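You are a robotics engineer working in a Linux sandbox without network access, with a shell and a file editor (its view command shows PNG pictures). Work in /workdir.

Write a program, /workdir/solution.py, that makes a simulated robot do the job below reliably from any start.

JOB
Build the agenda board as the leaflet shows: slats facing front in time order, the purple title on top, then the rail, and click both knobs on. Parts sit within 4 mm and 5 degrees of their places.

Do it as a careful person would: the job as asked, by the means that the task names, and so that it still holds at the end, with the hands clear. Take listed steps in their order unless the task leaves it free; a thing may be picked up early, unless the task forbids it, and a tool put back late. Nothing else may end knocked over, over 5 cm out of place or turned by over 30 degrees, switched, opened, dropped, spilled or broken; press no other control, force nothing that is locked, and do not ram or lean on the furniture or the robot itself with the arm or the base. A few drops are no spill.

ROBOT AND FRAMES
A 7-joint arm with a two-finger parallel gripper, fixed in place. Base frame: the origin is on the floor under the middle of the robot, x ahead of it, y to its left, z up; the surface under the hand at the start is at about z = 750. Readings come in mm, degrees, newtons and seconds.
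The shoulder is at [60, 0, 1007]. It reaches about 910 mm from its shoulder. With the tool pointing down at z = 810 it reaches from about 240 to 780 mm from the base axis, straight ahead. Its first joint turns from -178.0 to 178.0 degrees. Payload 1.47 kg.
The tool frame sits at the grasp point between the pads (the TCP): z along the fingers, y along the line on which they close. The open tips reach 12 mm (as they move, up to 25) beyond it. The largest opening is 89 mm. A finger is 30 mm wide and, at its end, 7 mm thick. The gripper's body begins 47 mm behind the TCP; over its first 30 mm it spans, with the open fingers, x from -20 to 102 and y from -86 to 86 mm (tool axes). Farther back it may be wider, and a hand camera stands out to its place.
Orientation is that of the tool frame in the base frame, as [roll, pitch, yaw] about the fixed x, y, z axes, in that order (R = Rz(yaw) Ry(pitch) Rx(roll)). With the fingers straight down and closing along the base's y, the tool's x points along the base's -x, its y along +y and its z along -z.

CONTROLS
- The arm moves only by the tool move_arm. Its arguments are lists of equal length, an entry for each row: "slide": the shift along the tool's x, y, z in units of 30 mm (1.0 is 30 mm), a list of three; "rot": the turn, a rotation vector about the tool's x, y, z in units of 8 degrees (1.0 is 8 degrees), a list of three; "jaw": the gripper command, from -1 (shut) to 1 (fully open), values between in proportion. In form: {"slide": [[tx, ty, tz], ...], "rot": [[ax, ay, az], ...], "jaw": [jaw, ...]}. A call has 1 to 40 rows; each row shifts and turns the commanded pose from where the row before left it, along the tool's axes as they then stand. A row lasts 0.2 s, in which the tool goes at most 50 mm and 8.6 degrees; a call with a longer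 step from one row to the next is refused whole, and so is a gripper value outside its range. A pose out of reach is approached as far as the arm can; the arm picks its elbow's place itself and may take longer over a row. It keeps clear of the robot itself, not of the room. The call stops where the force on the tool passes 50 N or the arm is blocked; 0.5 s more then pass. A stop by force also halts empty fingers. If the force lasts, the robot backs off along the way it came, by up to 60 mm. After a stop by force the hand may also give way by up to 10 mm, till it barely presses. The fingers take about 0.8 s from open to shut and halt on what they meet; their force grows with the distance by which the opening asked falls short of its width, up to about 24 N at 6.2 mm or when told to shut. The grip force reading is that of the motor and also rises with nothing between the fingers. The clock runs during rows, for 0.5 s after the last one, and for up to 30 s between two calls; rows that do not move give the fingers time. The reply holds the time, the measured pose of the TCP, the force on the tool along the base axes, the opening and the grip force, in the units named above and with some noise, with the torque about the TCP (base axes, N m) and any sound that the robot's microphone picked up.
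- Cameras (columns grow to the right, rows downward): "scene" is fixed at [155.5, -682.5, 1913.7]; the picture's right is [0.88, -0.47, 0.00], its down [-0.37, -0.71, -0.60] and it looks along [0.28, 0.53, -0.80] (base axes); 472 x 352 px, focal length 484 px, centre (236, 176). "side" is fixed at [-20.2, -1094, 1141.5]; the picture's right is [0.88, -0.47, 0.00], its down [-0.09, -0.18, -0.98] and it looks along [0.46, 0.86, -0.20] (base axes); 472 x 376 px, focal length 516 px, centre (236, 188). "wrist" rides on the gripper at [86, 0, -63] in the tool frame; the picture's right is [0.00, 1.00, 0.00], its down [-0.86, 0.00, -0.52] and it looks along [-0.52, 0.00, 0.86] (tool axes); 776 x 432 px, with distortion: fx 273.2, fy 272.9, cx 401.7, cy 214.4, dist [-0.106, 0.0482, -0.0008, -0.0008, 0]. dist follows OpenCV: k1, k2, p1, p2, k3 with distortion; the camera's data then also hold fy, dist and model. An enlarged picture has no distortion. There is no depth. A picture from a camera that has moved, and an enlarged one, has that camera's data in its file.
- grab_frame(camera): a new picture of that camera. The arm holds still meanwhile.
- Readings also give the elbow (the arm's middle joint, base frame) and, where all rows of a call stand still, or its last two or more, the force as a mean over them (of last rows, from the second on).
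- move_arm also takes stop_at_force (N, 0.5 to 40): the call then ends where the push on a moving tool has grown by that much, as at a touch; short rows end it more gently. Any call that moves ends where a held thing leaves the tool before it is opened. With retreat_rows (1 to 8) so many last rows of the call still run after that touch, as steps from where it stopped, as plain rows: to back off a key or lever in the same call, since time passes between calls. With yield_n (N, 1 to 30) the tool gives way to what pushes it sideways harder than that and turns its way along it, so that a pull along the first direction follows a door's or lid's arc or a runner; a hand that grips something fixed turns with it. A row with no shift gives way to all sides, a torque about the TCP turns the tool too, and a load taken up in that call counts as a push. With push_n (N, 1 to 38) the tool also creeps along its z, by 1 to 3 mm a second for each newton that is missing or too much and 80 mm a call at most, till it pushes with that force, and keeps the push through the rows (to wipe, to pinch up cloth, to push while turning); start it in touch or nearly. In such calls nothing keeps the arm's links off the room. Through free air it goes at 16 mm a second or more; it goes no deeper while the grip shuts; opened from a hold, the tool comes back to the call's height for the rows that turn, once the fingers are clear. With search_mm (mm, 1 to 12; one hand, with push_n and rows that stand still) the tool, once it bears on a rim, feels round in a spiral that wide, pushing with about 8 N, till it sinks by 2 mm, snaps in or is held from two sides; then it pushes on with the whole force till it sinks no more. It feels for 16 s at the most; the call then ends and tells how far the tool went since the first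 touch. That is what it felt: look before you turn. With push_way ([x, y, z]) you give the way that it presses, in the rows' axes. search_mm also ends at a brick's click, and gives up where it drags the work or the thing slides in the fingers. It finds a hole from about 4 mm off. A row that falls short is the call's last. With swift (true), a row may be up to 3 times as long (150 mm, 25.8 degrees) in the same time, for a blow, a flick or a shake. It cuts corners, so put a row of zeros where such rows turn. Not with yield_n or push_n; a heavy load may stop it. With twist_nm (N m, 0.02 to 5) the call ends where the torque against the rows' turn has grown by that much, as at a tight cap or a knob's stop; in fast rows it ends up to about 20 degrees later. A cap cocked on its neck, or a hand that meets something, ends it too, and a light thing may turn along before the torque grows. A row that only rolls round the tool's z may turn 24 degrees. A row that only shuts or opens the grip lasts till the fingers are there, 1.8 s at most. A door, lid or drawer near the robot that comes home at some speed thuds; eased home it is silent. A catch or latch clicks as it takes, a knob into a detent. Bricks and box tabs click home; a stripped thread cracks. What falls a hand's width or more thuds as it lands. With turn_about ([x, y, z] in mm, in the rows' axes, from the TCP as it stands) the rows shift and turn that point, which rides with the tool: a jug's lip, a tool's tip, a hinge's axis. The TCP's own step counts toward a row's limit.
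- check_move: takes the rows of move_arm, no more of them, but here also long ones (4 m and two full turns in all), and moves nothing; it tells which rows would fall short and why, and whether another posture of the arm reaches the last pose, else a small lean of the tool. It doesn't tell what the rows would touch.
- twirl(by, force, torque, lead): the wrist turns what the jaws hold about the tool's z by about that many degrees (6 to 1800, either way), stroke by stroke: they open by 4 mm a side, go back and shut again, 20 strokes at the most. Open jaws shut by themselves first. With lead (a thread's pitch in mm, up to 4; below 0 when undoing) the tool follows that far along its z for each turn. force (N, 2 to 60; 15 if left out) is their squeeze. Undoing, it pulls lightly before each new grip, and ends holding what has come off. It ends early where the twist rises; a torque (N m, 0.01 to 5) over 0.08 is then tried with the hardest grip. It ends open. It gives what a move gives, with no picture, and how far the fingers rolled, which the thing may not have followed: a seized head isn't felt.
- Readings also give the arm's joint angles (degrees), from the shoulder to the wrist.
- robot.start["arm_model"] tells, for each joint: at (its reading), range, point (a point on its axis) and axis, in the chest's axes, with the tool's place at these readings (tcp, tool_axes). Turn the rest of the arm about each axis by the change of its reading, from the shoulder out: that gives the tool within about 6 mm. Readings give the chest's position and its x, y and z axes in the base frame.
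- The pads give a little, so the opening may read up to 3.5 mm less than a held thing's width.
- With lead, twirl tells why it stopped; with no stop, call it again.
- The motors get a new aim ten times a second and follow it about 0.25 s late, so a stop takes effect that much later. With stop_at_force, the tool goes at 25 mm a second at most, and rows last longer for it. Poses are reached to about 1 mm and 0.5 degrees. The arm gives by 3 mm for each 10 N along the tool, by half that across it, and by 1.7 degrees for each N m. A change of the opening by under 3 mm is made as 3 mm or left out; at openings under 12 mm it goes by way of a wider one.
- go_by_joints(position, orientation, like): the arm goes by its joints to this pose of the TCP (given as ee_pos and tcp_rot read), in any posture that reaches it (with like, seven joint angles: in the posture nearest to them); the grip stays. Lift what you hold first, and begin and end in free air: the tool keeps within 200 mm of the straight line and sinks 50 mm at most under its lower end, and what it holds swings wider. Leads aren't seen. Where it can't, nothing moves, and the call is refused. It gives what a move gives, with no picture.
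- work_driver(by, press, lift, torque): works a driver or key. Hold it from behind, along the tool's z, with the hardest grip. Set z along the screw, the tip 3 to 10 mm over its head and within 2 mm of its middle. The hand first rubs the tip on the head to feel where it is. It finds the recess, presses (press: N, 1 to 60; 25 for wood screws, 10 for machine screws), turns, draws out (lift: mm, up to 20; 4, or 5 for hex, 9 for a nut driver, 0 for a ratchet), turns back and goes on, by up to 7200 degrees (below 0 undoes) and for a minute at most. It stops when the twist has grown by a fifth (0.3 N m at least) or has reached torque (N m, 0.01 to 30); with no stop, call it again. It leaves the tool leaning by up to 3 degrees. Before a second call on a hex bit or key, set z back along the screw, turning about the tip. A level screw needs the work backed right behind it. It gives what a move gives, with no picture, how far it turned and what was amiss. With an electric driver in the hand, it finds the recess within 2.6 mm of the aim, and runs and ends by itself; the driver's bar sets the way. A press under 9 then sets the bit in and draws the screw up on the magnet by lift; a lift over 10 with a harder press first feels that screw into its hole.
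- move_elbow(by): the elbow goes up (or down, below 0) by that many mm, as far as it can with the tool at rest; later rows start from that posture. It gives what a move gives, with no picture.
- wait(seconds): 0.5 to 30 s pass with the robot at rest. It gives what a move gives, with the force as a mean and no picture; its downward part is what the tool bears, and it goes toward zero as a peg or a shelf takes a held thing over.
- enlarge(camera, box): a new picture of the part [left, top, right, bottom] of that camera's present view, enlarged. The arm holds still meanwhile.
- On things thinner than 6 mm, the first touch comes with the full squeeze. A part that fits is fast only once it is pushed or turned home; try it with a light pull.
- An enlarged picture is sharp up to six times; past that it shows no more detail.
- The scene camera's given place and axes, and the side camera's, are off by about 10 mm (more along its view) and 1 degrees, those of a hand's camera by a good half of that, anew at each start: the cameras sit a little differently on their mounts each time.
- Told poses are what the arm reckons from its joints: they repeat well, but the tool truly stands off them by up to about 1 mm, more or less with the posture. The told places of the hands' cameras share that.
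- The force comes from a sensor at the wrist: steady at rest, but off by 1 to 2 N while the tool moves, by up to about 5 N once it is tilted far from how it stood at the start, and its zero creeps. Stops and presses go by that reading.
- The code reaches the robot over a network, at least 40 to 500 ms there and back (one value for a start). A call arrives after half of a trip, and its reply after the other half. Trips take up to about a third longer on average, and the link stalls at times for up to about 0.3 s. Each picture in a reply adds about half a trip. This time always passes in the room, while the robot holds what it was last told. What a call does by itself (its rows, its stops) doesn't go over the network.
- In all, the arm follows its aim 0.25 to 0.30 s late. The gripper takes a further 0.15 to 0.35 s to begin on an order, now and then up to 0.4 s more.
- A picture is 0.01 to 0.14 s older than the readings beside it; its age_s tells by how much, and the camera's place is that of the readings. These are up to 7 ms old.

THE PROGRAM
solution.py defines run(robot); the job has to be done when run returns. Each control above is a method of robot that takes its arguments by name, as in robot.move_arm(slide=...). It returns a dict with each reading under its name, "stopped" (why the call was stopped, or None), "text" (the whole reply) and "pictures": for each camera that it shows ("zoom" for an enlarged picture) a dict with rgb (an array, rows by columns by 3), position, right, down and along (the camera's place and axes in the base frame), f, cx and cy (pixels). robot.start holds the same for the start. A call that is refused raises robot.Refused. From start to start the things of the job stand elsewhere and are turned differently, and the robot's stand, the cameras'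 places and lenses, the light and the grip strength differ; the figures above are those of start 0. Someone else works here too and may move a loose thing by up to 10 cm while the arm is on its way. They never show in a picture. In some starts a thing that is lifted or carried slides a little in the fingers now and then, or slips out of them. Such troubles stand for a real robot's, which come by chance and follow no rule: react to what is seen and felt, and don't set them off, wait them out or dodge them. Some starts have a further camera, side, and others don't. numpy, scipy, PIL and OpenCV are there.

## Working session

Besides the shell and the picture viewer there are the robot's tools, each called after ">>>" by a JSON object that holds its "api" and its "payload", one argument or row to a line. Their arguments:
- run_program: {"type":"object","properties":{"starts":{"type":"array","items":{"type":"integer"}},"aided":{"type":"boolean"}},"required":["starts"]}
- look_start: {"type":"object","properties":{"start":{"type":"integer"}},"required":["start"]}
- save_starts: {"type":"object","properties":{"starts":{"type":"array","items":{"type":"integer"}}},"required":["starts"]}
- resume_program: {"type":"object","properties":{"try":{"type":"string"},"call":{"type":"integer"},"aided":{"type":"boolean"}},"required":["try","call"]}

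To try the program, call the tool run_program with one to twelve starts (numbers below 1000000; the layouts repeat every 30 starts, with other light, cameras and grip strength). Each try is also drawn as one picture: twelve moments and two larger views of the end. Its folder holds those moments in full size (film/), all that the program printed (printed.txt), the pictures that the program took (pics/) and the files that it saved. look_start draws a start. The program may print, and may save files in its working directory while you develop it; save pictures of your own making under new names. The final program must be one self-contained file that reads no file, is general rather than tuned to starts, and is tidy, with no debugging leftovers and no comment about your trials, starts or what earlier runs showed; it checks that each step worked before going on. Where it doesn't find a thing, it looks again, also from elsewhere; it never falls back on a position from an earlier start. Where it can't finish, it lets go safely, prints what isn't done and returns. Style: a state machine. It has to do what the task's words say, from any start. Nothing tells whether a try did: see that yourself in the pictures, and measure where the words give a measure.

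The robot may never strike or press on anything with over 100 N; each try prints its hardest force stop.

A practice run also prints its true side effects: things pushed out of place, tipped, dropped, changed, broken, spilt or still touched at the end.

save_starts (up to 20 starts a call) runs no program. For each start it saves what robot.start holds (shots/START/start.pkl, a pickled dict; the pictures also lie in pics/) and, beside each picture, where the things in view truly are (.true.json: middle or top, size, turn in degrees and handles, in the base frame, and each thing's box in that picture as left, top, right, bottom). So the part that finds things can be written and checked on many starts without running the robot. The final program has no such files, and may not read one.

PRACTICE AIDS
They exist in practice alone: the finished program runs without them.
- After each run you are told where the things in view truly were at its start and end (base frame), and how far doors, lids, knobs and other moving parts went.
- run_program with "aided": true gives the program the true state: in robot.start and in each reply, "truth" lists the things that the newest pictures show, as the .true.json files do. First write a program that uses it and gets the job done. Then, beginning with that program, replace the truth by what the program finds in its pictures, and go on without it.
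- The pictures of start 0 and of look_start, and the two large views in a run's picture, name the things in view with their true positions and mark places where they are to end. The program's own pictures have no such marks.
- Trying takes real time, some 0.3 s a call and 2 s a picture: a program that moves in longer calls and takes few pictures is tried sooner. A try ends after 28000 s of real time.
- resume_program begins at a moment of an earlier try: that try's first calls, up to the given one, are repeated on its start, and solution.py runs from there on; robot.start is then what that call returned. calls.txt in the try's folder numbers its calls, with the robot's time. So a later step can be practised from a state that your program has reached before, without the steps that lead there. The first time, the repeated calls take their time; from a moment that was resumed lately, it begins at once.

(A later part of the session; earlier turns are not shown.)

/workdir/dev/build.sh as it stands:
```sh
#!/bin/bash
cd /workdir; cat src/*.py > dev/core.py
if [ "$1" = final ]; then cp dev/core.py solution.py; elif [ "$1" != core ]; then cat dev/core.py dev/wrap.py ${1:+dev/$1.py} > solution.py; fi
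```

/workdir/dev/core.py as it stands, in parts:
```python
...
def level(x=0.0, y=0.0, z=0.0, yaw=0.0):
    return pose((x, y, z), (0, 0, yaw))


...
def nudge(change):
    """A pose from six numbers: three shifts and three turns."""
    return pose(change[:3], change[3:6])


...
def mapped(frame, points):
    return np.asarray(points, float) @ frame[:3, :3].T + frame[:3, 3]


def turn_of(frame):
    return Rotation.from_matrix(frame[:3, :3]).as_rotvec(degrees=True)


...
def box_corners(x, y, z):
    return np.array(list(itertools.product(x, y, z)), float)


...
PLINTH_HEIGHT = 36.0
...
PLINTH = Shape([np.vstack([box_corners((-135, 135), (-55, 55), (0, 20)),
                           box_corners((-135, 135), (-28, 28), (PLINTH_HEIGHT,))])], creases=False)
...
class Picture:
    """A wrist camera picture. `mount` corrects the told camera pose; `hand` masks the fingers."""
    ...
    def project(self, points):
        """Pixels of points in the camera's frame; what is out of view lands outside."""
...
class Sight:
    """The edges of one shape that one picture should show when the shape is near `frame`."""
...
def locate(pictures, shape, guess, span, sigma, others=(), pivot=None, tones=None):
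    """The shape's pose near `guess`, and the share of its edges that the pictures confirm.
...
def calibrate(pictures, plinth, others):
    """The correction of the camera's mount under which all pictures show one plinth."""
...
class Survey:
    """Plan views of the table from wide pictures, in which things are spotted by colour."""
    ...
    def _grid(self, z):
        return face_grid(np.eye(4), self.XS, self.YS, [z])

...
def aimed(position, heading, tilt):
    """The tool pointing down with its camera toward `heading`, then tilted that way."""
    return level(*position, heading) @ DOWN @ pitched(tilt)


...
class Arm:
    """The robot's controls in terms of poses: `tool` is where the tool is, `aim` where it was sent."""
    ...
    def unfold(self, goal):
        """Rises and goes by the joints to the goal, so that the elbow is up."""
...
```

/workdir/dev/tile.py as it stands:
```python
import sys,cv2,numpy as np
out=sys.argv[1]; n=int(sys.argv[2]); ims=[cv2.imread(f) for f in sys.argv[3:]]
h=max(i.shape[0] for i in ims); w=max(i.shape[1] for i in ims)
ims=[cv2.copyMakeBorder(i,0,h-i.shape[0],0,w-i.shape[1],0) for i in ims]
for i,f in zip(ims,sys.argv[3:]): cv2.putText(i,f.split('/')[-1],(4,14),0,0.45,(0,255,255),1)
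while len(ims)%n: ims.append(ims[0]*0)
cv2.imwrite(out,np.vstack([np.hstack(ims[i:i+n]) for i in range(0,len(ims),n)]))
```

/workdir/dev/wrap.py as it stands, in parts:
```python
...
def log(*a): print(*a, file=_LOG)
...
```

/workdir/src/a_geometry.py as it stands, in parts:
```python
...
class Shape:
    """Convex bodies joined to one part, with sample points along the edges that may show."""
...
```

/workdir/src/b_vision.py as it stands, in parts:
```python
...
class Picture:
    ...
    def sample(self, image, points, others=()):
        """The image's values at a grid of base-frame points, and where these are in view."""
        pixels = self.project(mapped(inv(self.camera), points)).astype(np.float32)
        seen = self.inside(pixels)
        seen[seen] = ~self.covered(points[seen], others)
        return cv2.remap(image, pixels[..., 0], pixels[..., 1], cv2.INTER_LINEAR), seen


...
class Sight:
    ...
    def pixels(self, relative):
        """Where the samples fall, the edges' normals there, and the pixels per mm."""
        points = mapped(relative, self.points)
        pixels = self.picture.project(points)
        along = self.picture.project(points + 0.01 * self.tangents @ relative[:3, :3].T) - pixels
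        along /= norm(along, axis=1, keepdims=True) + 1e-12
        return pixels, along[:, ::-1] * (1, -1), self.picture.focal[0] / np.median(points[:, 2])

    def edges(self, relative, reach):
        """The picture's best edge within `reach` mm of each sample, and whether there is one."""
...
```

```bash
cd /workdir/runs/009_start0; grep -v truth log.txt | cut -c1-210; ls
```

```text
== SURVEY  call 0 real 0
   #1 1.2 move2  [382.8, 259.5, 1162.6] [180.0, 0.0, -179.9] F[0.1, 0.5, -0.1] w88.8 j3,7 -2.7,-140.8  
   #2 4.9 go_b0  [429.3, -189.5, 1162.4] [-179.8, -28.8, -27.4] F[-0.4, -0.1, 0.0] w88.8 j3,7 8.6,-5.9  
   #3 grab_frame  (432, 776, 3) f273.2
  route [array([ 432.,  263., 1163.])] 0.0s
   #4 8.8 move12  [430.7, 263.1, 1162.6] [179.7, -28.0, 35.4] F[0.3, -0.2, 0.0] w88.8 j3,7 26.6,-14.1  
   #5 10.2 move0  [430.7, 262.6, 1162.4] [179.7, -28.1, 35.3] F[0.0, -0.2, 0.0] w88.8 j3,7 16.9,-8.4  
   #6 grab_frame  (432, 776, 3) f273.2
== STUDY  call 6 real 9
  spot dark (497,118,171;0.60) (285,656,89;0.55) (620,630,113;0.47) (606,105,179;0.30) (510,696,8;0.27) 3.2s
  route [array([ 501.,  223., 1082.])] 0.0s
   #7 16.7 move9  [500.4, 223.8, 1080.6] [179.9, 0.1, 73.4] F[-0.4, 0.0, 0.1] w88.8 j3,7 11.9,-45.9  
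   #8 enlarge [302, 120, 536, 247] (436, 776, 3) f878.9
  L001_PLINTH sup 0.94 d [ -5.81 -12.48  -4.84] r [1.25 0.13 1.02] at [491.04 106.16 745.16] r[ -1.22  -0.31 172.21] 1.3s
  route [array([ 335.,  188., 1049.])] 0.0s
   #9 23.8 move22  [334.0, 186.4, 1048.2] [-179.7, -27.3, -73.9] F[0.1, 0.1, 0.1] w88.8 j3,7 48.2,106.7  
   #10 25.2 move0  [334.1, 186.3, 1048.0] [-179.8, -27.3, -73.8] F[-0.1, -0.1, 0.3] w88.8 j3,7 35.2,115.4  
   #11 enlarge [177, 49, 433, 251] (436, 776, 3) f557.0
  L002_PLINTH sup 0.99 d [  9.37 -11.45  -2.34] r [-0.07 -0.12  1.19] at [506.31 106.77 747.66] r[  0.06   0.13 172.37] 1.2s
  route [array([ 412.,   -4., 1081.])] 0.0s
   #12 29.6 move7  [411.8, -5.3, 1080.6] [180.0, -0.8, -49.5] F[-0.3, 0.1, 0.4] w88.8 j3,7 -6.4,51.8  
   #13 enlarge [174, 22, 409, 249] (436, 776, 3) f496.6
  L003_PLINTH sup 0.94 d [ 7.67 -6.73 -3.55] r [-1.33 -0.23  0.98] at [504.65 111.1  746.46] r[  1.28   0.42 172.17] 1.1s
  route [array([ 661.,   51., 1048.])] 0.0s
   #14 37.2 move24  [659.6, 52.1, 1048.2] [-179.9, -27.9, 109.4] F[-0.1, 0.0, -0.2] w88.8 j3,7 -19.3,-116.9  
   #15 enlarge [184, 45, 436, 253] (436, 776, 3) f540.9
  L004_PLINTH sup 0.93 d [ -5.7  -13.86  -2.32] r [-0.34 -0.15  1.31] at [491.25 104.28 747.68] r[  0.32   0.2  172.49] 1.5s
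  calib [ 5.42 -4.26 -5.38] [-0.7   0.37 -0.31] [499.05 105.65 750.16] r[  0.     0.   172.72] 0.81
  print 0.555
  print 0.049
  spot wood (602,-85,68;0.47) (595,281,99;0.28) 1.1s
  spot metal (526,-278,118;0.58) (494,149,172;0.51) (884,79,91;0.47) (691,-550,65;0.44) (786,248,92;0.38) (887,284,91;0.36) (789,116,92;0.36) (593,135,172;0.34) 6.3s
  spot black (390,111,0;0.84) (858,86,0;0.82) (862,9,0;0.82) (245,-349,0;0.81) (815,96,0;0.79) (675,-466,0;0.74) (822,-4,0;0.73) (860,61,0;0.67) 0.3s
  spot blue  0.6s
  spot teal (642,335,99;0.40) 0.3s
  spot green  0.3s
  spot yellow (574,321,99;0.67) (586,240,99;0.39) (561,403,99;0.37) 0.4s
  spot orange  0.3s
  spot red (608,328,99;0.48) (596,410,99;0.29) 1.9s
  spot purple  0.3s
== FIND post call 15 real 55
  route [array([ 484.,  -90., 1035.])] 0.0s
   #16 55.2 move16  [483.6, -90.3, 1034.6] [179.8, -32.6, -11.7] F[-0.3, 0.2, 0.1] w88.8 j3,7 -1.5,0.8  
   #17 enlarge [327, 72, 456, 195] (436, 776, 3) f933.1
  L005_POST sup 0.83 d [ 4.87 -0.72  0.27] r [ 0.13  0.15 -1.04] at [ 595.5  -113.07  756.27] r[ 0.19 -0.06 66.68] 1.1s
  L006_POST sup 0.53 d [ 4.91 -0.75  0.35] r [ 0.1   0.14 -0.88] at [ 595.57 -113.15  756.35] r[  -0.17    0.04 -113.17] 1.0s
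  route [array([ 505.,  -46., 1035.])] 0.0s
   #18 59.4 move2  [504.9, -46.5, 1035.5] [179.8, -32.5, -5.5] F[-0.4, -0.5, 0.3] w88.8 j3,7 0.2,-0.6  
   #19 enlarge [327, 69, 457, 196] (436, 776, 3) f903.5
  L007_POST sup 0.83 d [ 5.85 -0.58  0.34] r [ 0.07  0.14 -0.57] at [619.24 -57.53 756.34] r[  -0.16    0.01 -112.85] 1.0s
  L008_POST sup 0.51 d [ 5.93 -0.53  0.28] r [ 0.09  0.11 -0.73] at [619.39 -57.44 756.28] r[ 0.14 -0.04 66.98] 1.0s
== PLAN post call 19 real 75
  grasp [  0.     0.   187.22] r[180. -10. 180.] cost 1.2 final True
== PICK post call 19 real 75
   #20 64.4 move1  [504.4, -46.5, 1035.0] [179.9, -32.6, -5.6] F[-0.3, -0.4, -0.1] w33.5 j3,7 0.1,-0.6  
  route [array([ 620.,  -58., 1009.])] 0.0s
   #21 67.9 move12  [619.2, -58.5, 1008.5] [-179.8, -9.9, 67.5] F[-0.4, -0.2, 0.3] w33.5 j3,7 -17.4,-83.6  
   #22 enlarge [326, 156, 456, 285] (436, 776, 3) f909.5
  L009_POST sup 0.87 d [-0.24  3.68 -0.74] r [-0.19  0.09 -0.24] at [618.83 -54.21 755.61] r[  -0.17   -0.2  -113.09] 0.4s
   #23 70.1 move2  [619.0, -52.5, 1008.1] [-179.8, -9.8, 66.8] F[-0.4, -0.6, 0.3] w33.5 j3,7 -17.2,-82.2  
   #24 71.5 move2  [618.4, -55.1, 1007.8] [179.7, -10.3, 66.9] F[0.0, 0.0, -0.1] w33.5 j3,7 -17.2,-82.8  
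   #25 72.9 move2  [619.1, -54.3, 1007.9] [-179.8, -9.8, 67.3] F[-0.5, 0.1, 0.3] w33.5 j3,7 -17.2,-82.9  
   #26 74.2 move2  [619.0, -54.2, 1007.8] [-179.8, -9.8, 66.8] F[-0.6, 0.0, 0.4] w33.5 j3,7 -17.2,-82.4  
   #27 77.9 move14 4 [618.7, -53.5, 942.0] [-179.8, -9.8, 66.8] F[-0.3, -0.2, 0.2] w33.5 j3,7 -16.2,-84.6  
   #28 79.2 move2  [619.0, -54.7, 943.6] [179.6, -10.3, 66.9] F[-0.3, -0.2, 0.3] w33.5 j3,7 -16.2,-85.0  
   #29 80.5 move2  [618.9, -53.4, 942.2] [-179.8, -9.8, 66.8] F[-0.1, 0.0, 0.2] w33.5 j3,7 -16.2,-84.5  
   #30 81.9 move2  [618.6, -54.5, 942.5] [-179.8, -9.8, 66.8] F[-0.1, 0.2, 0.1] w33.5 j3,7 -16.2,-84.7  
   #31 83.3 move2  [618.9, -54.7, 943.1] [179.6, -10.3, 66.9] F[-0.4, -0.3, -0.1] w33.5 j3,7 -16.1,-85.1  
   #32 85.0 move1  [618.9, -54.7, 943.3] [179.7, -10.3, 66.9] F[-0.5, -0.2, 0.2] w17.9 j3,7 -16.1,-85.1  
   #33 enlarge [319, 172, 449, 409] (436, 776, 3) f480.1
  L010_POST sup 0.46 d [-0.7   0.18  1.16] r [0.22 0.18 0.02] at [619.31 -55.26 754.36] r[   0.15    0.   -113.23] 0.2s
   #34 88.3 move8 12 [618.5, -54.7, 982.2] [179.6, -10.3, 66.9] F[-0.1, -0.1, -0.8] w17.9 j3,7 -16.2,-83.5  
== CARRY post call 34 real 101
  route [array([ 619.,  -54., 1032.]), array([563.,  97., 983.])] 0.0s
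   #35 89.7 move2  [617.5, -54.6, 1031.5] [179.7, -10.2, 66.9] F[-0.3, -0.1, -1.3] w17.9 j3,7 -16.2,-81.8  
   #36 92.6 move10  [563.2, 96.6, 983.3] [-179.8, -10.7, -7.3] F[-0.1, -0.2, -1.1] w17.9 j3,7 -8.6,21.6  
== INSERT post call 36 real 107
   #37 enlarge [329, 93, 460, 416] (436, 776, 3) f353.0
  L011_POST sup 0.67 d [1.12 0.33 1.02] r [-0.07  1.61  0.02] at [570.82  95.18 794.78] r[ -0.07   1.86 172.8 ] 0.2s
  L012_PLINTH sup 0.96 d [ 1.14 -1.23  0.22] r [ 0.    0.01 -0.  ] at [500.18 104.43 750.4 ] r[ -0.    -0.01 172.72] 0.2s
   #38 95.1 move3  [603.0, 91.0, 979.8] [-179.9, -9.4, -7.0] F[-0.4, 0.0, -0.8] w17.9 j3,7 -9.2,18.0  
   #39 96.5 move2  [603.1, 91.4, 979.5] [-179.7, -9.0, -7.6] F[-0.4, -0.2, -1.1] w17.9 j3,7 -9.2,18.2  
   #40 97.8 move2  [602.7, 91.5, 978.9] [-179.8, -8.7, -7.3] F[-0.4, 0.0, -0.8] w17.9 j3,7 -9.2,17.9  
   #41 99.2 move2  [603.6, 92.2, 979.4] [-179.8, -8.7, -7.3] F[-0.3, 0.0, -1.0] w17.9 j3,7 -9.2,18.0  
   #42 100.5 move2  [603.1, 91.3, 978.7] [179.5, -9.0, -7.2] F[-0.2, 0.2, -0.9] w17.9 j3,7 -9.2,18.6  
   #43 102.2 move7 5 [603.9, 91.3, 972.9] [179.5, -9.0, -7.2] F[0.0, -0.2, 0.4] w17.9 j3,7 -9.1,18.6  stopped in row 4: the force on the tool changed by as much as was asked; the commanded pose now lies on the 
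!! TROUBLE INSERT the post stopped short of its place
== RECOVER post call 43 real 123
== FINISH post call 43 real 123
END real 123 sim 102.2
L001_PLINTH.jpg
L001_PLINTH.pkl
L002_PLINTH.jpg
L002_PLINTH.pkl
L003_PLINTH.jpg
L003_PLINTH.pkl
L004_PLINTH.jpg
L004_PLINTH.pkl
L005_POST.jpg
L005_POST.pkl
L006_POST.jpg
L006_POST.pkl
L007_POST.jpg
L007_POST.pkl
L008_POST.jpg
L008_POST.pkl
L009_POST.jpg
L009_POST.pkl
L010_POST.jpg
L010_POST.pkl
L011_POST.jpg
L011_POST.pkl
L012_PLINTH.jpg
L012_PLINTH.pkl
calls.txt
film
film.png
log.txt
pics
printed.txt
solution.py
study.pkl
survey1.pkl
```

```bash
cd /workdir; cat > dev/x1.py <<'E'

def run(robot):
    arm=Arm(robot); arm.unfold(aimed((560,60,1050),0,15))
    def st(tag,d):
        r=robot.move_arm(slide=[[x/30 for x in d[:3]]],rot=[[x/8 for x in d[3:]]],jaw=[1])
        log(tag,r['ee_pos'],r['tcp_rot'],r['joint angles'])
    for k,s,n in ((3,.1,12),(4,.1,12),(1,.25,12),(0,.25,12)):
        for sg in (1,-1):
            for i in range(n):
                d=np.zeros(6); d[k]=sg*s; st(f'{k}{sg:+d}',d.tolist())
    for i in range(4):
        r=robot.wait(seconds=1.0); log('wait',r['ee_pos'],r['tcp_rot'],r['joint angles'])
E
dev/build.sh x1
```

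```text
(no output)
```

>>> {"api": "run_program", "payload": {
  "starts": [0],
  "aided": true
}}

```text
start 0: the program ran to its end; ended at 121 s after 102 calls; force stops 0; side effects: none; picture: runs/010_start0/film.png
truly, at the start (base frame, mm): agenda plinth middle [499.0, 106.0, 768.0], turned 172.0 degrees; grooved post middle [617.0, -56.0, 864.0], turned -113.0 degrees; grooved post middle [593.0, -112.0, 864.0], turned 67.0 degrees; blue slat middle [540.0, 317.0, 768.0], turned -81.0 degrees; teal slat middle [641.0, 332.0, 768.0], turned -81.0 degrees; green slat middle [473.0, 307.0, 768.0], turned -81.0 degrees; yellow slat middle [574.0, 322.0, 768.0], turned -81.0 degrees; orange slat middle [439.0, 302.0, 768.0], turned -81.0 degrees; red slat middle [607.0, 327.0, 768.0], turned -81.0 degrees; purple slat middle [506.0, 312.0, 768.0], turned -81.0 degrees; top rail middle [523.0, -277.0, 768.0], turned -62.0 degrees; black knob middle [746.0, -294.0, 763.0], turned 177.0 degrees; black knob middle [702.0, -355.0, 763.0], turned -126.0 degrees; slat rack middle [540.0, 317.0, 757.0], turned -81.0 degrees
truly, at the end (base frame, mm): agenda plinth middle [499.0, 106.0, 768.0], turned 172.0 degrees; grooved post middle [617.0, -56.0, 864.0], turned -113.0 degrees; grooved post middle [593.0, -112.0, 864.0], turned 67.0 degrees; blue slat middle [540.0, 317.0, 768.0], turned -81.0 degrees; teal slat middle [641.0, 332.0, 768.0], turned -81.0 degrees; green slat middle [473.0, 307.0, 768.0], turned -81.0 degrees; yellow slat middle [574.0, 322.0, 768.0], turned -81.0 degrees; orange slat middle [439.0, 302.0, 768.0], turned -81.0 degrees; red slat middle [607.0, 327.0, 768.0], turned -81.0 degrees; purple slat middle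 [506.0, 312.0, 768.0], turned -81.0 degrees; top rail middle [523.0, -277.0, 768.0], turned -62.0 degrees; black knob middle [746.0, -294.0, 763.0], turned 177.0 degrees; black knob middle [702.0, -355.0, 763.0], turned -126.0 degrees; post block middle [605.0, -84.0, 768.0], turned -113.0 degrees; slat rack middle [540.0, 317.0, 757.0], turned -81.0 degrees; agenda board leaflet middle [883.0, 170.0, 883.0], turned -86.0 degrees
```

```bash
cd /workdir; cat runs/010_start0/log.txt | tr -d ',[]'
```

```text
3+1 560.0 60.1 1050.2 179.9 -15.0 0.0 0.1 -6.9 7.1 115.3 -1.3 56.7 7.9
3+1 560.0 60.1 1050.1 179.9 -15.0 0.0 0.1 -6.9 7.1 115.3 -1.3 56.7 7.9
3+1 559.9 60.0 1050.1 -179.6 -15.2 -0.1 0.1 -7.1 7.0 115.6 -0.8 56.3 7.5
3+1 559.9 60.0 1050.1 -179.6 -15.2 -0.1 0.1 -7.1 7.0 115.6 -0.8 56.3 7.5
3+1 559.9 60.0 1050.1 -179.6 -15.2 -0.1 0.1 -7.1 7.0 115.6 -0.8 56.3 7.5
3+1 559.9 60.0 1050.1 -179.6 -15.2 -0.1 0.1 -7.1 7.0 115.6 -0.8 56.3 7.5
3+1 559.9 60.0 1050.1 -179.6 -15.2 -0.1 0.1 -7.1 7.0 115.6 -0.8 56.3 7.5
3+1 560.5 59.5 1050.5 -179.3 -15.1 -0.1 0.1 -6.9 6.8 115.4 -0.4 56.4 7.1
3+1 560.6 60.0 1050.4 -179.3 -15.1 -0.1 0.1 -6.9 6.8 115.4 -0.4 56.4 7.2
3+1 560.6 59.9 1050.4 -179.3 -15.1 -0.1 0.1 -6.9 6.8 115.4 -0.4 56.4 7.2
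3+1 560.6 60.0 1050.4 -179.3 -15.1 -0.1 0.1 -6.9 6.8 115.4 -0.4 56.4 7.2
3+1 559.6 60.3 1050.3 -178.6 -14.9 -0.3 0.1 -7.0 6.6 115.4 0.4 56.6 6.7
3-1 559.7 60.3 1050.2 -178.6 -14.9 -0.3 0.1 -7.0 6.6 115.4 0.4 56.6 6.7
3-1 559.7 60.3 1050.2 -178.6 -14.9 -0.3 0.1 -7.0 6.6 115.4 0.4 56.6 6.7
3-1 560.7 59.8 1050.1 -179.3 -15.1 -0.1 0.1 -6.9 6.9 115.4 -0.4 56.4 7.2
3-1 560.7 59.7 1050.2 -179.3 -15.1 -0.1 0.1 -6.9 6.8 115.4 -0.4 56.4 7.2
3-1 560.7 59.7 1050.1 -179.3 -15.1 -0.1 0.1 -6.9 6.8 115.4 -0.4 56.4 7.2
3-1 560.7 59.7 1050.1 -179.3 -15.1 -0.1 0.1 -6.9 6.8 115.4 -0.4 56.4 7.2
3-1 560.7 59.7 1050.1 -179.3 -15.1 -0.1 0.1 -6.9 6.8 115.4 -0.4 56.4 7.2
3-1 560.7 59.7 1050.2 -179.3 -15.1 -0.1 0.1 -6.9 6.8 115.4 -0.4 56.4 7.2
3-1 560.7 59.9 1050.2 -179.8 -14.9 0.0 0.1 -6.7 7.0 115.1 -1.0 56.8 7.6
3-1 560.7 59.8 1050.2 -179.8 -14.9 0.0 0.1 -6.7 7.0 115.1 -1.0 56.8 7.6
3-1 560.7 59.8 1050.2 -179.8 -14.9 0.0 0.1 -6.7 7.0 115.1 -1.0 56.8 7.6
3-1 560.7 59.8 1050.2 -179.8 -14.9 0.0 0.1 -6.7 7.0 115.1 -1.0 56.8 7.6
4+1 560.8 59.8 1050.2 -179.8 -14.9 0.0 0.1 -6.7 7.0 115.1 -1.0 56.8 7.6
4+1 560.7 59.9 1050.1 -180.0 -15.3 0.1 0.2 -7.0 7.1 115.5 -1.3 56.2 7.8
4+1 560.7 59.9 1050.2 -180.0 -15.3 0.1 0.2 -7.0 7.1 115.5 -1.3 56.2 7.8
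4+1 560.7 59.9 1050.2 -180.0 -15.3 0.1 0.2 -7.0 7.1 115.5 -1.3 56.2 7.8
4+1 560.6 59.9 1050.2 -180.0 -15.3 0.1 0.2 -7.0 7.1 115.5 -1.3 56.2 7.8
4+1 560.7 59.9 1050.2 -180.0 -15.3 0.1 0.2 -7.0 7.1 115.5 -1.3 56.2 7.8
4+1 560.7 59.9 1050.1 179.7 -15.8 0.2 0.2 -7.3 7.2 116.0 -1.6 55.6 8.0
4+1 560.6 59.9 1050.2 179.7 -15.8 0.2 0.2 -7.3 7.2 116.0 -1.6 55.6 8.0
4+1 560.6 60.0 1050.1 179.7 -15.7 0.2 0.2 -7.3 7.2 116.0 -1.6 55.6 8.0
4+1 560.5 59.9 1050.1 -179.8 -16.0 0.0 0.2 -7.5 7.0 116.3 -1.0 55.2 7.7
4+1 560.5 59.9 1050.1 -179.8 -16.0 0.0 0.2 -7.5 7.0 116.3 -1.1 55.2 7.7
4+1 560.5 59.8 1050.1 -179.8 -16.0 0.0 0.2 -7.5 7.0 116.3 -1.1 55.2 7.7
4-1 560.5 59.9 1050.1 -179.8 -16.0 0.0 0.2 -7.5 7.0 116.3 -1.1 55.2 7.7
4-1 560.5 59.9 1050.1 -179.8 -16.0 0.0 0.2 -7.5 7.0 116.3 -1.1 55.2 7.7
4-1 560.5 59.9 1050.1 -179.8 -16.0 0.0 0.2 -7.5 7.0 116.3 -1.1 55.2 7.7
4-1 560.5 59.8 1050.1 -179.8 -16.0 0.0 0.2 -7.5 7.0 116.3 -1.1 55.2 7.7
4-1 560.5 59.9 1050.1 -179.8 -16.0 0.0 0.2 -7.5 7.0 116.3 -1.1 55.2 7.7
4-1 560.3 59.9 1050.2 -179.9 -15.7 0.1 0.2 -7.3 7.1 116.0 -1.2 55.7 7.7
4-1 560.3 59.7 1050.2 -179.9 -15.7 0.0 0.2 -7.3 7.0 116.0 -1.2 55.7 7.7
4-1 560.3 59.7 1050.2 -179.9 -15.7 0.0 0.2 -7.3 7.0 116.0 -1.2 55.7 7.7
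4-1 560.3 59.7 1050.2 -179.9 -15.7 0.0 0.2 -7.3 7.0 116.0 -1.2 55.7 7.7
4-1 560.4 59.8 1050.3 179.9 -15.0 0.1 0.2 -6.8 7.1 115.2 -1.4 56.7 7.9
4-1 560.4 59.7 1050.2 179.9 -15.0 0.1 0.2 -6.8 7.1 115.2 -1.4 56.7 7.9
4-1 560.4 59.7 1050.2 179.9 -15.0 0.1 0.2 -6.8 7.1 115.2 -1.4 56.7 7.9
1+1 560.4 59.7 1050.2 179.9 -15.0 0.1 0.2 -6.8 7.1 115.2 -1.4 56.7 7.9
1+1 560.4 59.7 1050.2 179.9 -15.0 0.1 0.2 -6.8 7.1 115.2 -1.4 56.7 7.9
1+1 560.0 59.1 1050.2 179.9 -15.0 0.1 0.1 -6.9 7.0 115.3 -1.3 56.7 7.7
1+1 560.0 59.1 1050.2 179.9 -15.0 0.1 0.1 -6.9 7.0 115.3 -1.3 56.7 7.7
1+1 560.0 59.2 1050.2 179.9 -15.0 0.1 0.1 -6.9 7.0 115.3 -1.3 56.7 7.7
1+1 560.0 59.1 1050.2 179.9 -15.0 0.1 0.1 -6.9 7.0 115.3 -1.3 56.7 7.7
1+1 560.0 59.2 1050.2 179.9 -15.0 0.1 0.1 -6.9 7.0 115.3 -1.3 56.7 7.7
1+1 560.0 59.2 1050.2 179.9 -15.0 0.1 0.1 -6.9 7.0 115.3 -1.3 56.7 7.7
1+1 560.2 57.6 1050.2 179.9 -15.0 0.1 0.0 -6.9 6.9 115.3 -1.3 56.7 7.5
1+1 560.2 57.7 1050.2 179.9 -15.0 0.1 0.1 -6.9 6.9 115.3 -1.3 56.7 7.5
1+1 560.2 57.7 1050.2 179.9 -15.0 0.1 0.1 -6.9 6.9 115.3 -1.3 56.7 7.6
1+1 560.2 57.7 1050.2 179.9 -15.0 0.1 0.1 -6.9 6.9 115.3 -1.3 56.7 7.5
1-1 560.2 57.7 1050.2 179.9 -15.0 0.1 0.1 -6.9 6.9 115.3 -1.3 56.7 7.5
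1-1 560.2 57.7 1050.2 179.9 -15.0 0.1 0.1 -6.9 6.9 115.3 -1.3 56.7 7.6
1-1 560.2 57.7 1050.2 179.9 -15.0 0.1 0.1 -6.9 6.9 115.3 -1.3 56.7 7.6
1-1 560.2 57.7 1050.2 179.9 -15.0 0.1 0.1 -6.9 6.9 115.3 -1.3 56.7 7.5
1-1 559.7 59.4 1050.3 179.9 -15.0 0.1 0.1 -6.9 7.1 115.3 -1.3 56.7 7.7
1-1 559.7 59.3 1050.3 179.9 -15.0 0.1 0.1 -6.9 7.0 115.3 -1.3 56.7 7.7
1-1 559.7 59.3 1050.3 179.9 -15.0 0.1 0.1 -6.9 7.0 115.3 -1.3 56.7 7.7
1-1 559.7 59.3 1050.3 179.9 -15.0 0.1 0.1 -6.9 7.0 115.3 -1.3 56.7 7.7
1-1 559.7 59.3 1050.3 179.9 -15.0 0.1 0.1 -6.9 7.0 115.3 -1.3 56.7 7.7
1-1 559.7 59.3 1050.3 179.9 -15.0 0.1 0.1 -6.9 7.0 115.3 -1.3 56.7 7.7
1-1 560.2 60.2 1050.2 179.9 -15.0 0.1 0.2 -6.8 7.1 115.2 -1.4 56.7 7.9
1-1 560.2 60.1 1050.2 179.9 -15.0 0.1 0.2 -6.8 7.1 115.2 -1.4 56.7 7.9
0+1 560.2 60.1 1050.2 179.9 -15.0 0.1 0.2 -6.8 7.1 115.2 -1.4 56.7 7.9
0+1 560.2 60.1 1050.2 179.9 -15.0 0.1 0.2 -6.8 7.1 115.2 -1.4 56.7 7.9
0+1 560.2 60.1 1050.2 179.9 -15.0 0.1 0.2 -6.8 7.1 115.2 -1.4 56.7 7.9
0+1 560.2 60.1 1050.2 179.9 -15.0 0.1 0.2 -6.8 7.1 115.2 -1.4 56.7 7.9
0+1 561.0 59.4 1050.4 179.9 -15.0 0.1 0.1 -6.7 7.1 115.1 -1.4 56.7 7.8
0+1 561.0 59.5 1050.4 179.9 -15.0 0.1 0.1 -6.7 7.1 115.1 -1.4 56.7 7.8
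0+1 561.0 59.5 1050.4 179.9 -15.0 0.1 0.1 -6.7 7.1 115.1 -1.4 56.7 7.8
0+1 561.0 59.5 1050.4 179.9 -15.0 0.1 0.1 -6.7 7.1 115.1 -1.4 56.7 7.8
0+1 561.5 60.6 1050.3 179.9 -15.0 0.1 0.2 -6.6 7.1 114.9 -1.4 56.7 7.9
0+1 561.6 60.5 1050.3 179.9 -15.0 0.1 0.2 -6.6 7.1 114.9 -1.4 56.7 7.9
0+1 562.4 59.9 1050.2 179.9 -15.0 0.1 0.1 -6.4 7.1 114.8 -1.4 56.7 7.9
0+1 562.3 60.0 1050.3 179.9 -15.0 0.1 0.2 -6.4 7.1 114.8 -1.4 56.7 7.9
0-1 562.3 60.0 1050.3 179.9 -15.0 0.1 0.2 -6.4 7.1 114.8 -1.4 56.7 7.9
0-1 562.3 59.9 1050.3 179.9 -15.0 0.1 0.2 -6.4 7.1 114.8 -1.4 56.7 7.9
0-1 562.3 60.0 1050.3 179.9 -15.0 0.1 0.2 -6.4 7.1 114.8 -1.4 56.7 7.9
0-1 561.5 60.6 1050.4 179.9 -15.0 0.1 0.2 -6.6 7.1 115.0 -1.4 56.7 7.9
0-1 561.5 60.5 1050.4 179.9 -15.0 0.1 0.2 -6.6 7.1 115.0 -1.4 56.7 7.9
0-1 561.2 59.5 1050.3 179.9 -15.0 0.1 0.1 -6.7 7.1 115.1 -1.4 56.7 7.8
0-1 561.2 59.6 1050.3 179.9 -15.0 0.1 0.1 -6.7 7.1 115.1 -1.4 56.7 7.8
0-1 561.2 59.6 1050.3 179.9 -15.0 0.1 0.1 -6.7 7.1 115.1 -1.4 56.7 7.8
0-1 561.2 59.6 1050.3 179.9 -15.0 0.1 0.1 -6.7 7.1 115.1 -1.4 56.7 7.8
0-1 560.0 60.3 1050.3 179.9 -15.0 0.1 0.2 -6.8 7.1 115.2 -1.4 56.7 7.9
0-1 560.1 60.2 1050.3 179.9 -15.0 0.1 0.2 -6.8 7.1 115.2 -1.4 56.7 7.9
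0-1 560.1 60.2 1050.3 179.9 -15.0 0.1 0.2 -6.8 7.1 115.2 -1.4 56.7 7.9
wait 560.1 60.2 1050.3 179.9 -15.0 0.1 0.2 -6.8 7.1 115.2 -1.4 56.7 7.9
wait 560.1 60.2 1050.3 179.9 -15.0 0.1 0.2 -6.8 7.1 115.2 -1.4 56.7 7.9
wait 560.1 60.2 1050.3 179.9 -15.0 0.1 0.2 -6.8 7.1 115.2 -1.4 56.7 7.9
wait 560.1 60.2 1050.3 179.9 -15.0 0.1 0.2 -6.8 7.1 115.2 -1.4 56.7 7.9
```

```bash
cd /workdir; python3 dev/tile.py tmp/a.png 2 runs/009_start0/L00{1,2,3,9}*.jpg runs/009_start0/L01{0,1}*.jpg
```

```text
(no output)
```

View /workdir/tmp/a.png

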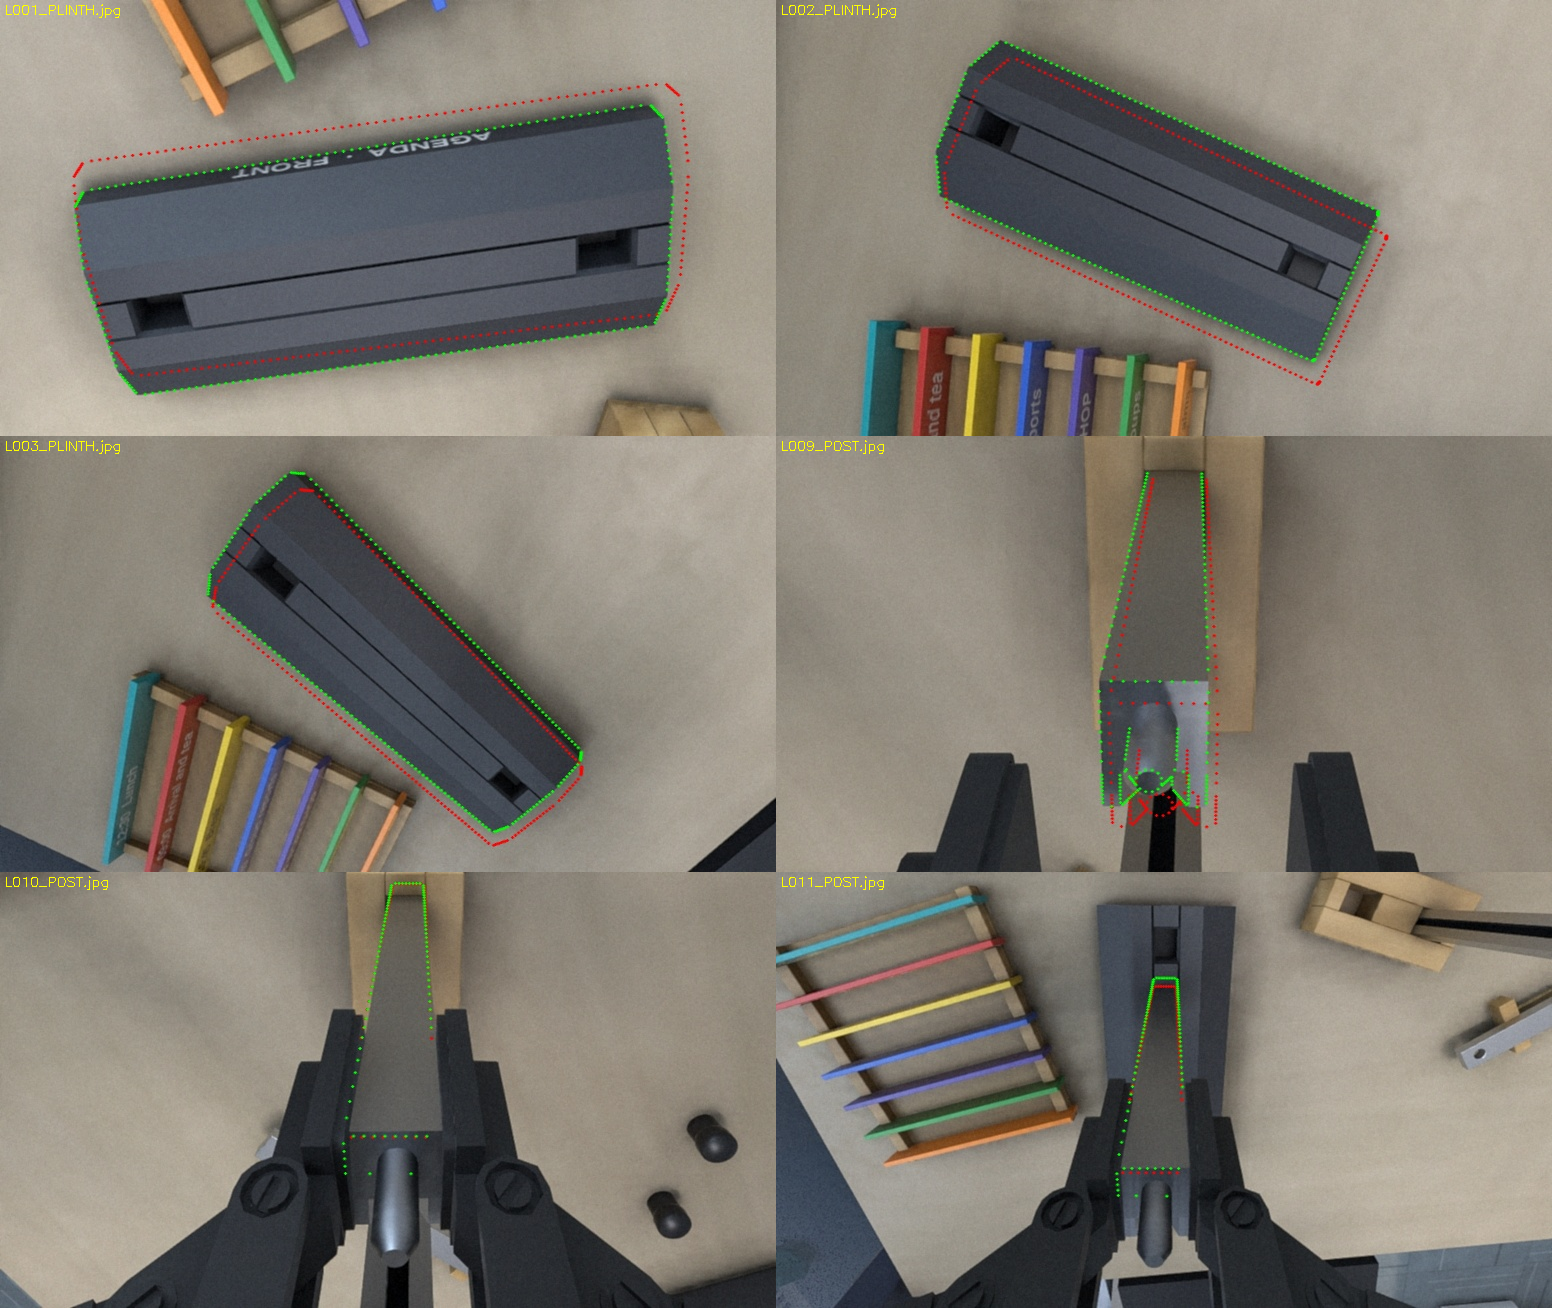

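```bash
cd /workdir/dev; ./build.sh core; cat > rp.py <<'E'
from core import *
import pickle,glob,time
np.set_printoptions(precision=2,suppress=True,linewidth=200)
def undump(d,mount=None):
    p=Picture.__new__(Picture); p.__dict__.update(d); p.rgb=cv2.imdecode(d['rgb'],1)
    p.tones=cv2.GaussianBlur(np.log(p.rgb.astype(np.float32)+25),(0,0),0.8)
    if mount is not None: p.camera=p.told@mount
    return p
def load(run,n,mount=None):
    d=pickle.load(open(glob.glob(f'/workdir/runs/{run:03d}_*/L{n:03d}_*.pkl')[0],'rb')); d['pics']=[undump(p,mount) for p in d['pics']]; return d
def fmt(T): return f'{T[:3,3]} r{Rotation.from_matrix(T[:3,:3]).as_euler("xyz",degrees=True)}'
def overlay(pic, shape, frames, others=()):
    im = pic.rgb[:, :, ::-1].copy()
    for fr, col in frames:
        s = Sight(pic, shape, fr, others)
        for u, v in pic.project(mapped(inv(pic.camera) @ fr, s.points)) if len(s.points) else ():
            cv2.circle(im, (int(u * 16), int(v * 16)), 14, col, -1, cv2.LINE_AA, 4)
    return im
E
cat > t4.py <<'E'
from rp import *
D=[load(9,k) for k in range(1,5)]; P=[d['pics'][0] for d in D]
pl=level(498.3,107,750,172.3)
for i in range(3):
    m,pl,s=calibrate(P,pl,()); print(m[:3,3],turn_of(m),fmt(pl),s)
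m=nudge(np.array([4.1,-.4,-4.6,-.3,.45,.1]))
for p in P:
    p.camera=p.told@m; r=locate([p],PLINTH,pl,(5,5,0,0,0,1),(20,20,6,1,1,6)); print(fmt(r[0]),r[1])
m,pl,s=calibrate(P,pl,()); print(m[:3,3],turn_of(m),fmt(pl),s)
E
python3 t4.py; cat ../runs/009_start0/pics/000_wrist.json ../runs/006_start0/pics/000_wrist.json ../start0/pics/000_wrist.json
```

```text
[ 5.42 -4.26 -5.38] [-0.7   0.37 -0.31] [499.05 105.65 750.16] r[  0.     0.   172.72] 0.81432619220649
[ 5.66 -4.84 -5.59] [-0.78  0.34 -0.33] [499.04 105.66 750.33] r[  0.     0.   172.74] 0.8085801571100937
[ 5.7  -4.9  -5.73] [-0.8   0.33 -0.32] [499.04 105.65 750.47] r[  0.     0.   172.73] 0.8085801571100937
[498.56 104.64 750.16] r[ -0.87   0.04 172.33] 0.926599664629431
[498.91 105.85 750.6 ] r[ -0.01  -0.36 172.31] 0.9942539649036037
[499.12 106.12 749.68] r[  1.38   0.03 172.25] 0.9447160741656824
[498.59 105.54 750.74] r[  0.36   0.68 172.41] 0.9272273124447356
[ 5.57 -4.51 -5.81] [-0.76  0.34 -0.28] [499.04 105.64 750.58] r[  0.     0.   172.69] 0.8124004235086032
{"position": [296.3, 259.6, 1149.7], "right": [-0.0004, 1.0, -0.0005], "down": [0.8555, 0.0006, 0.5177], "along": [0.5177, -0.0002, -0.8555], "f": 273.2, "cx": 401.7, "cy": 214.4, "fy": 272.9, "dist": [-0.106, 0.0482, -0.0008, -0.0008, 0], "model": "radial", "age_s": 0.016}{"position": [296.3, 259.6, 1149.7], "right": [-0.0004, 1.0, -0.0005], "down": [0.8555, 0.0006, 0.5177], "along": [0.5177, -0.0002, -0.8555], "f": 273.2, "cx": 401.7, "cy": 214.4, "fy": 272.9, "dist": [-0.106, 0.0482, -0.0008, -0.0008, 0], "model": "radial", "age_s": 0.016}{"position": [296.3, 259.6, 1149.7], "right": [-0.0004, 1.0, -0.0005], "down": [0.8555, 0.0006, 0.5177], "along": [0.5177, -0.0002, -0.8555], "f": 273.2, "cx": 401.7, "cy": 214.4, "fy": 272.9, "dist": [-0.106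, 0.0482, -0.0008, -0.0008, 0], "model": "radial", "age_s": 0.016}
```

```bash
cd /workdir/dev; cat > t5.py <<'E'
from rp import *
from scipy.optimize import least_squares
m0=nudge(np.array([4.1,-.4,-4.6,-.3,.45,.1]))
P=[load(9,k,m0)['pics'][0] for k in range(1,5)]+[Picture(pickle.load(open(f'../runs/006_start0/pl{k}.pkl','rb')),m0) for k in range(4)]
pl=level(499,105.7,750,172.3)
S=Shape([s.corners for s in PLINTH.solids],creases=True)
# per-edge residuals in mm
for p in P:
    at,sup=locate([p],PLINTH,pl,(0,)*6,(3,3,0,0,0,1)); s=Sight(p,PLINTH,at); rel=inv(p.camera)@at
    f,n,c,sc=s.edges(rel,1.5); px=s.pixels(rel)[0]; cen=p.project(mapped(rel,np.array([[0,0,18.]])))
    out=np.sign(((px-cen)*n).sum(1))*((f-px)*n).sum(1)/sc
    keys=[(int(np.sign(a[0])*(abs(a[0])>134.9)),int(round(a[1])) if abs(t[1])<.1 else int(np.sign(a[1]))*(abs(t[2])>.1)*99,int(a[2]) if abs(t[2])<.1 else -1) for a,t in zip(s.points,s.tangents)]
    print(mapped(inv(at),p.camera[:3,3]),at[:3,3],' '.join(f'{k}:{np.median(out[[q==k for q in keys]]):+.2f}' for k in sorted(set(keys))).replace(', ',','))
E
python3 t5.py
```

```text
[  -3.09 -204.08  397.74] [498.61 104.81 750.  ] (-1,np.int64(-99),-1):+0.09 (-1,-55,-1):+0.09 (-1,np.int64(0),36):+0.08 (-1,np.int64(99),-1):+0.08 (0,-55,0):-0.57 (0,55,20):-0.03 (1,np.int64(-99),-1):+0.15 (1,-55,-1):+0.06 (1,np.int64(0),36):+0.10 (1,np.int64(99),-1):+0.06
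[158.8  -11.88 398.45] [498.94 105.81 750.  ] (-1,np.int64(-99),-1):-0.09 (-1,np.int64(0),36):-0.06 (-1,np.int64(99),-1):-0.14 (0,-55,20):+0.16 (0,55,20):+0.11 (1,-55,-1):-0.20 (1,np.int64(0),0):-0.03 (1,55,-1):-0.13
[  8.91 183.6  398.87] [499.01 105.53 750.  ] (-1,np.int64(-99),-1):-0.06 (-1,np.int64(0),36):+0.01 (-1,55,-1):-0.21 (-1,np.int64(99),-1):-0.00 (0,-55,20):-0.07 (0,55,0):-1.04 (1,np.int64(-99),-1):-0.02 (1,np.int64(0),36):+0.01 (1,55,-1):-0.30 (1,np.int64(99),-1):-0.13
[-148.36  -12.15  398.77] [498.79 105.51 750.  ] (-1,-55,-1):-0.05 (-1,np.int64(0),0):-0.66 (-1,55,-1):-0.32 (0,-55,20):+0.29 (0,55,20):+0.12 (1,np.int64(-99),-1):-0.35 (1,np.int64(0),36):-0.12 (1,np.int64(99),-1):+0.02
[ 30.04 -16.71 338.46] [498.61 105.67 750.  ] (-1,np.int64(-99),-1):-0.03 (-1,np.int64(0),36):-0.02 (-1,np.int64(99),-1):+0.12 (0,-55,20):+0.29 (0,55,20):+0.16 (1,np.int64(0),36):+0.06 (1,np.int64(99),-1):-0.00
[ -4.7  -86.08 327.83] [498.63 105.56 750.  ] (-1,np.int64(-99),-1):+0.01 (-1,-55,-1):-0.06 (-1,np.int64(0),36):-0.01 (-1,np.int64(99),-1):+0.00 (0,-55,0):-0.05 (0,55,20):-0.05 (1,np.int64(-99),-1):-0.01 (1,-55,-1):-0.07 (1,np.int64(0),36):+0.02 (1,np.int64(99),-1):-0.02
[-34.21   4.41 339.06] [498.91 105.7  750.  ] (0,-55,20):+0.13 (0,55,20):+0.06 (1,np.int64(-99),-1):+0.05 (1,np.int64(0),36):-0.03 (1,np.int64(99),-1):+0.02
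[  5.35  85.32 328.83] [498.76 105.35 750.  ] (-1,np.int64(-99),-1):-0.06 (-1,np.int64(0),36):-0.02 (-1,55,-1):+0.15 (-1,np.int64(99),-1):-0.03 (0,-55,20):-0.15 (0,55,0):-0.11 (1,np.int64(-99),-1):-0.06 (1,np.int64(0),36):+0.00 (1,55,-1):+0.12 (1,np.int64(99),-1):+0.01
```

```bash
cd /workdir/dev; cat > t4.py <<'E'
from rp import *
import core
for z0 in (0,1,2,3,4):
    core.PLINTH=Shape([np.vstack([box_corners((-135, 135), (-55, 55), (z0, 20)), box_corners((-135, 135), (-28, 28), (PLINTH_HEIGHT,))])], creases=False)
    for P in ([load(9,k)['pics'][0] for k in range(1,5)],[Picture(pickle.load(open(f'../runs/006_start0/pl{k}.pkl','rb')),np.eye(4)) for k in range(4)]):
        m,pl,s=calibrate(P,level(498.3,107,750,172.3),()); print(z0,m[:3,3],turn_of(m),fmt(pl),s)
d=load(9,3); cv2.imwrite('../tmp/a.png',cv2.resize(np.clip(d['pics'][0].rgb[60:260,200:500,::-1]*1.6,0,255).astype(np.uint8),None,fx=4,fy=4,interpolation=cv2.INTER_CUBIC))
E
python3 t4.py
```

```text
0 [ 5.42 -4.26 -5.38] [-0.7   0.37 -0.31] [499.05 105.65 750.16] r[  0.     0.   172.72] 0.81432619220649
0 [ 3.83 -0.38 -4.58] [-0.31  0.55 -0.04] [498.73 105.56 750.01] r[  0.     0.   172.47] 0.9134011387922116
1 [ 4.98 -2.43 -4.97] [-0.48  0.4  -0.19] [499.01 105.64 750.07] r[  0.     0.   172.62] 0.8583061622852448
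1 [ 3.82 -0.11 -4.48] [-0.27  0.55 -0.04] [498.74 105.54 750.01] r[  0.     0.   172.48] 0.924759026831888
2 [ 4.61 -0.73 -4.53] [-0.26  0.44 -0.11] [498.99 105.63 749.94] r[  0.     0.   172.54] 0.8659466950822637
2 [ 3.8   0.17 -4.36] [-0.23  0.56 -0.04] [498.74 105.53 750.  ] r[  0.     0.   172.48] 0.9341043634241857
3 [ 4.52  0.73 -4.01] [-0.08  0.44 -0.04] [498.94 105.62 749.84] r[  0.     0.   172.46] 0.9099892071555468
3 [ 3.81  0.5  -4.24] [-0.17  0.56 -0.05] [498.75 105.52 750.  ] r[  0.     0.   172.49] 0.9378903261040777
4 [ 4.04  0.98 -3.96] [-0.05  0.49 -0.01] [498.92 105.58 749.79] r[  0.     0.   172.45] 0.7408736632435934
4 [ 3.91  0.94 -4.08] [-0.1   0.54 -0.06] [498.75 105.51 750.  ] r[  0.    0.  172.5] 0.9080555949509306
```

View /workdir/tmp/a.png

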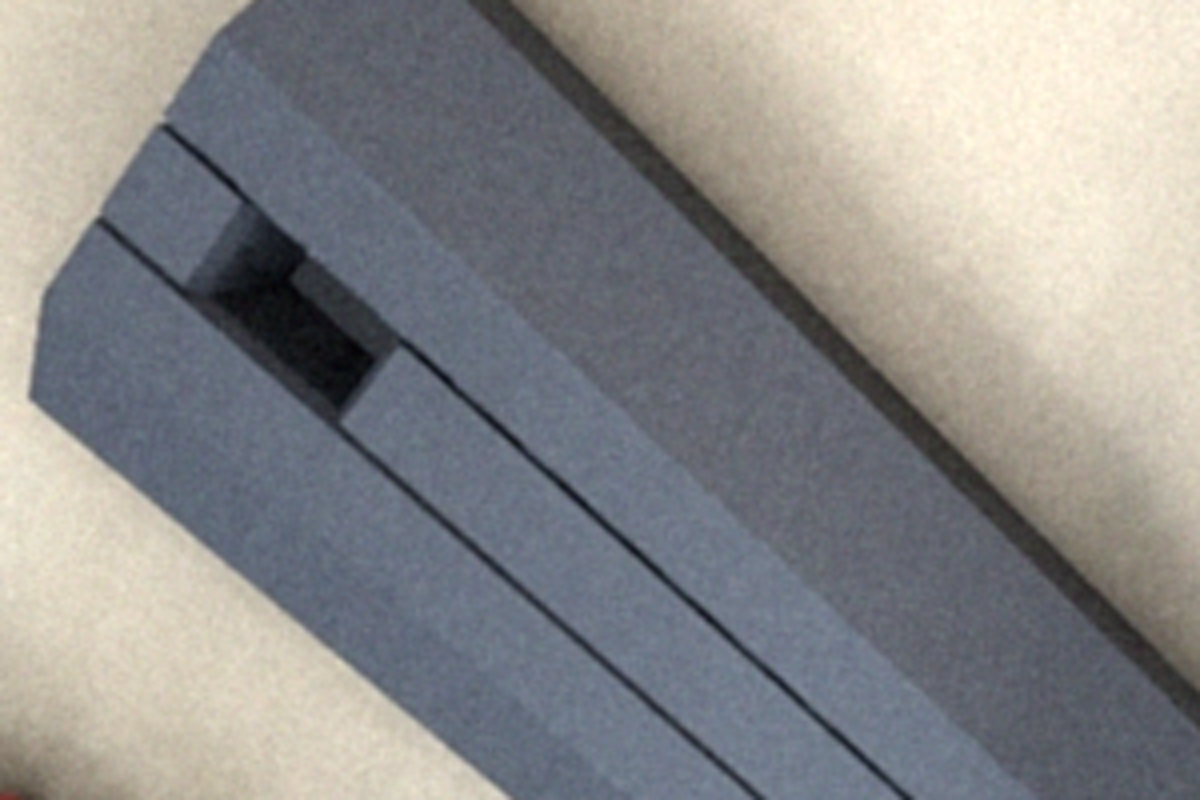

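```bash
cd /workdir/dev; cat > t6.py <<'E'
from rp import *
m=nudge(np.array([4.3,0.3,-4.2,-.15,.47,-.05]))
P=[undump(d,m) for d in pickle.load(open('../runs/009_start0/survey1.pkl','rb'))]
sv=Survey(P); print(sv.white)
top=np.hstack([p.rgb[:,:,::-1] for p in P])
pl=[]
for p in P:
    rgb,seen=p.sample(p.rgb,sv._grid(772)); pl.append((rgb*seen[...,None])[::-1,::-1,::-1])
pl=np.hstack(pl); pl=cv2.resize(pl,(top.shape[1],int(pl.shape[0]*top.shape[1]/pl.shape[1])))
cv2.imwrite('../tmp/a.png',np.vstack([top,pl]))
E
python3 t6.py
```

```text
[0.95 0.99 1.06]
```

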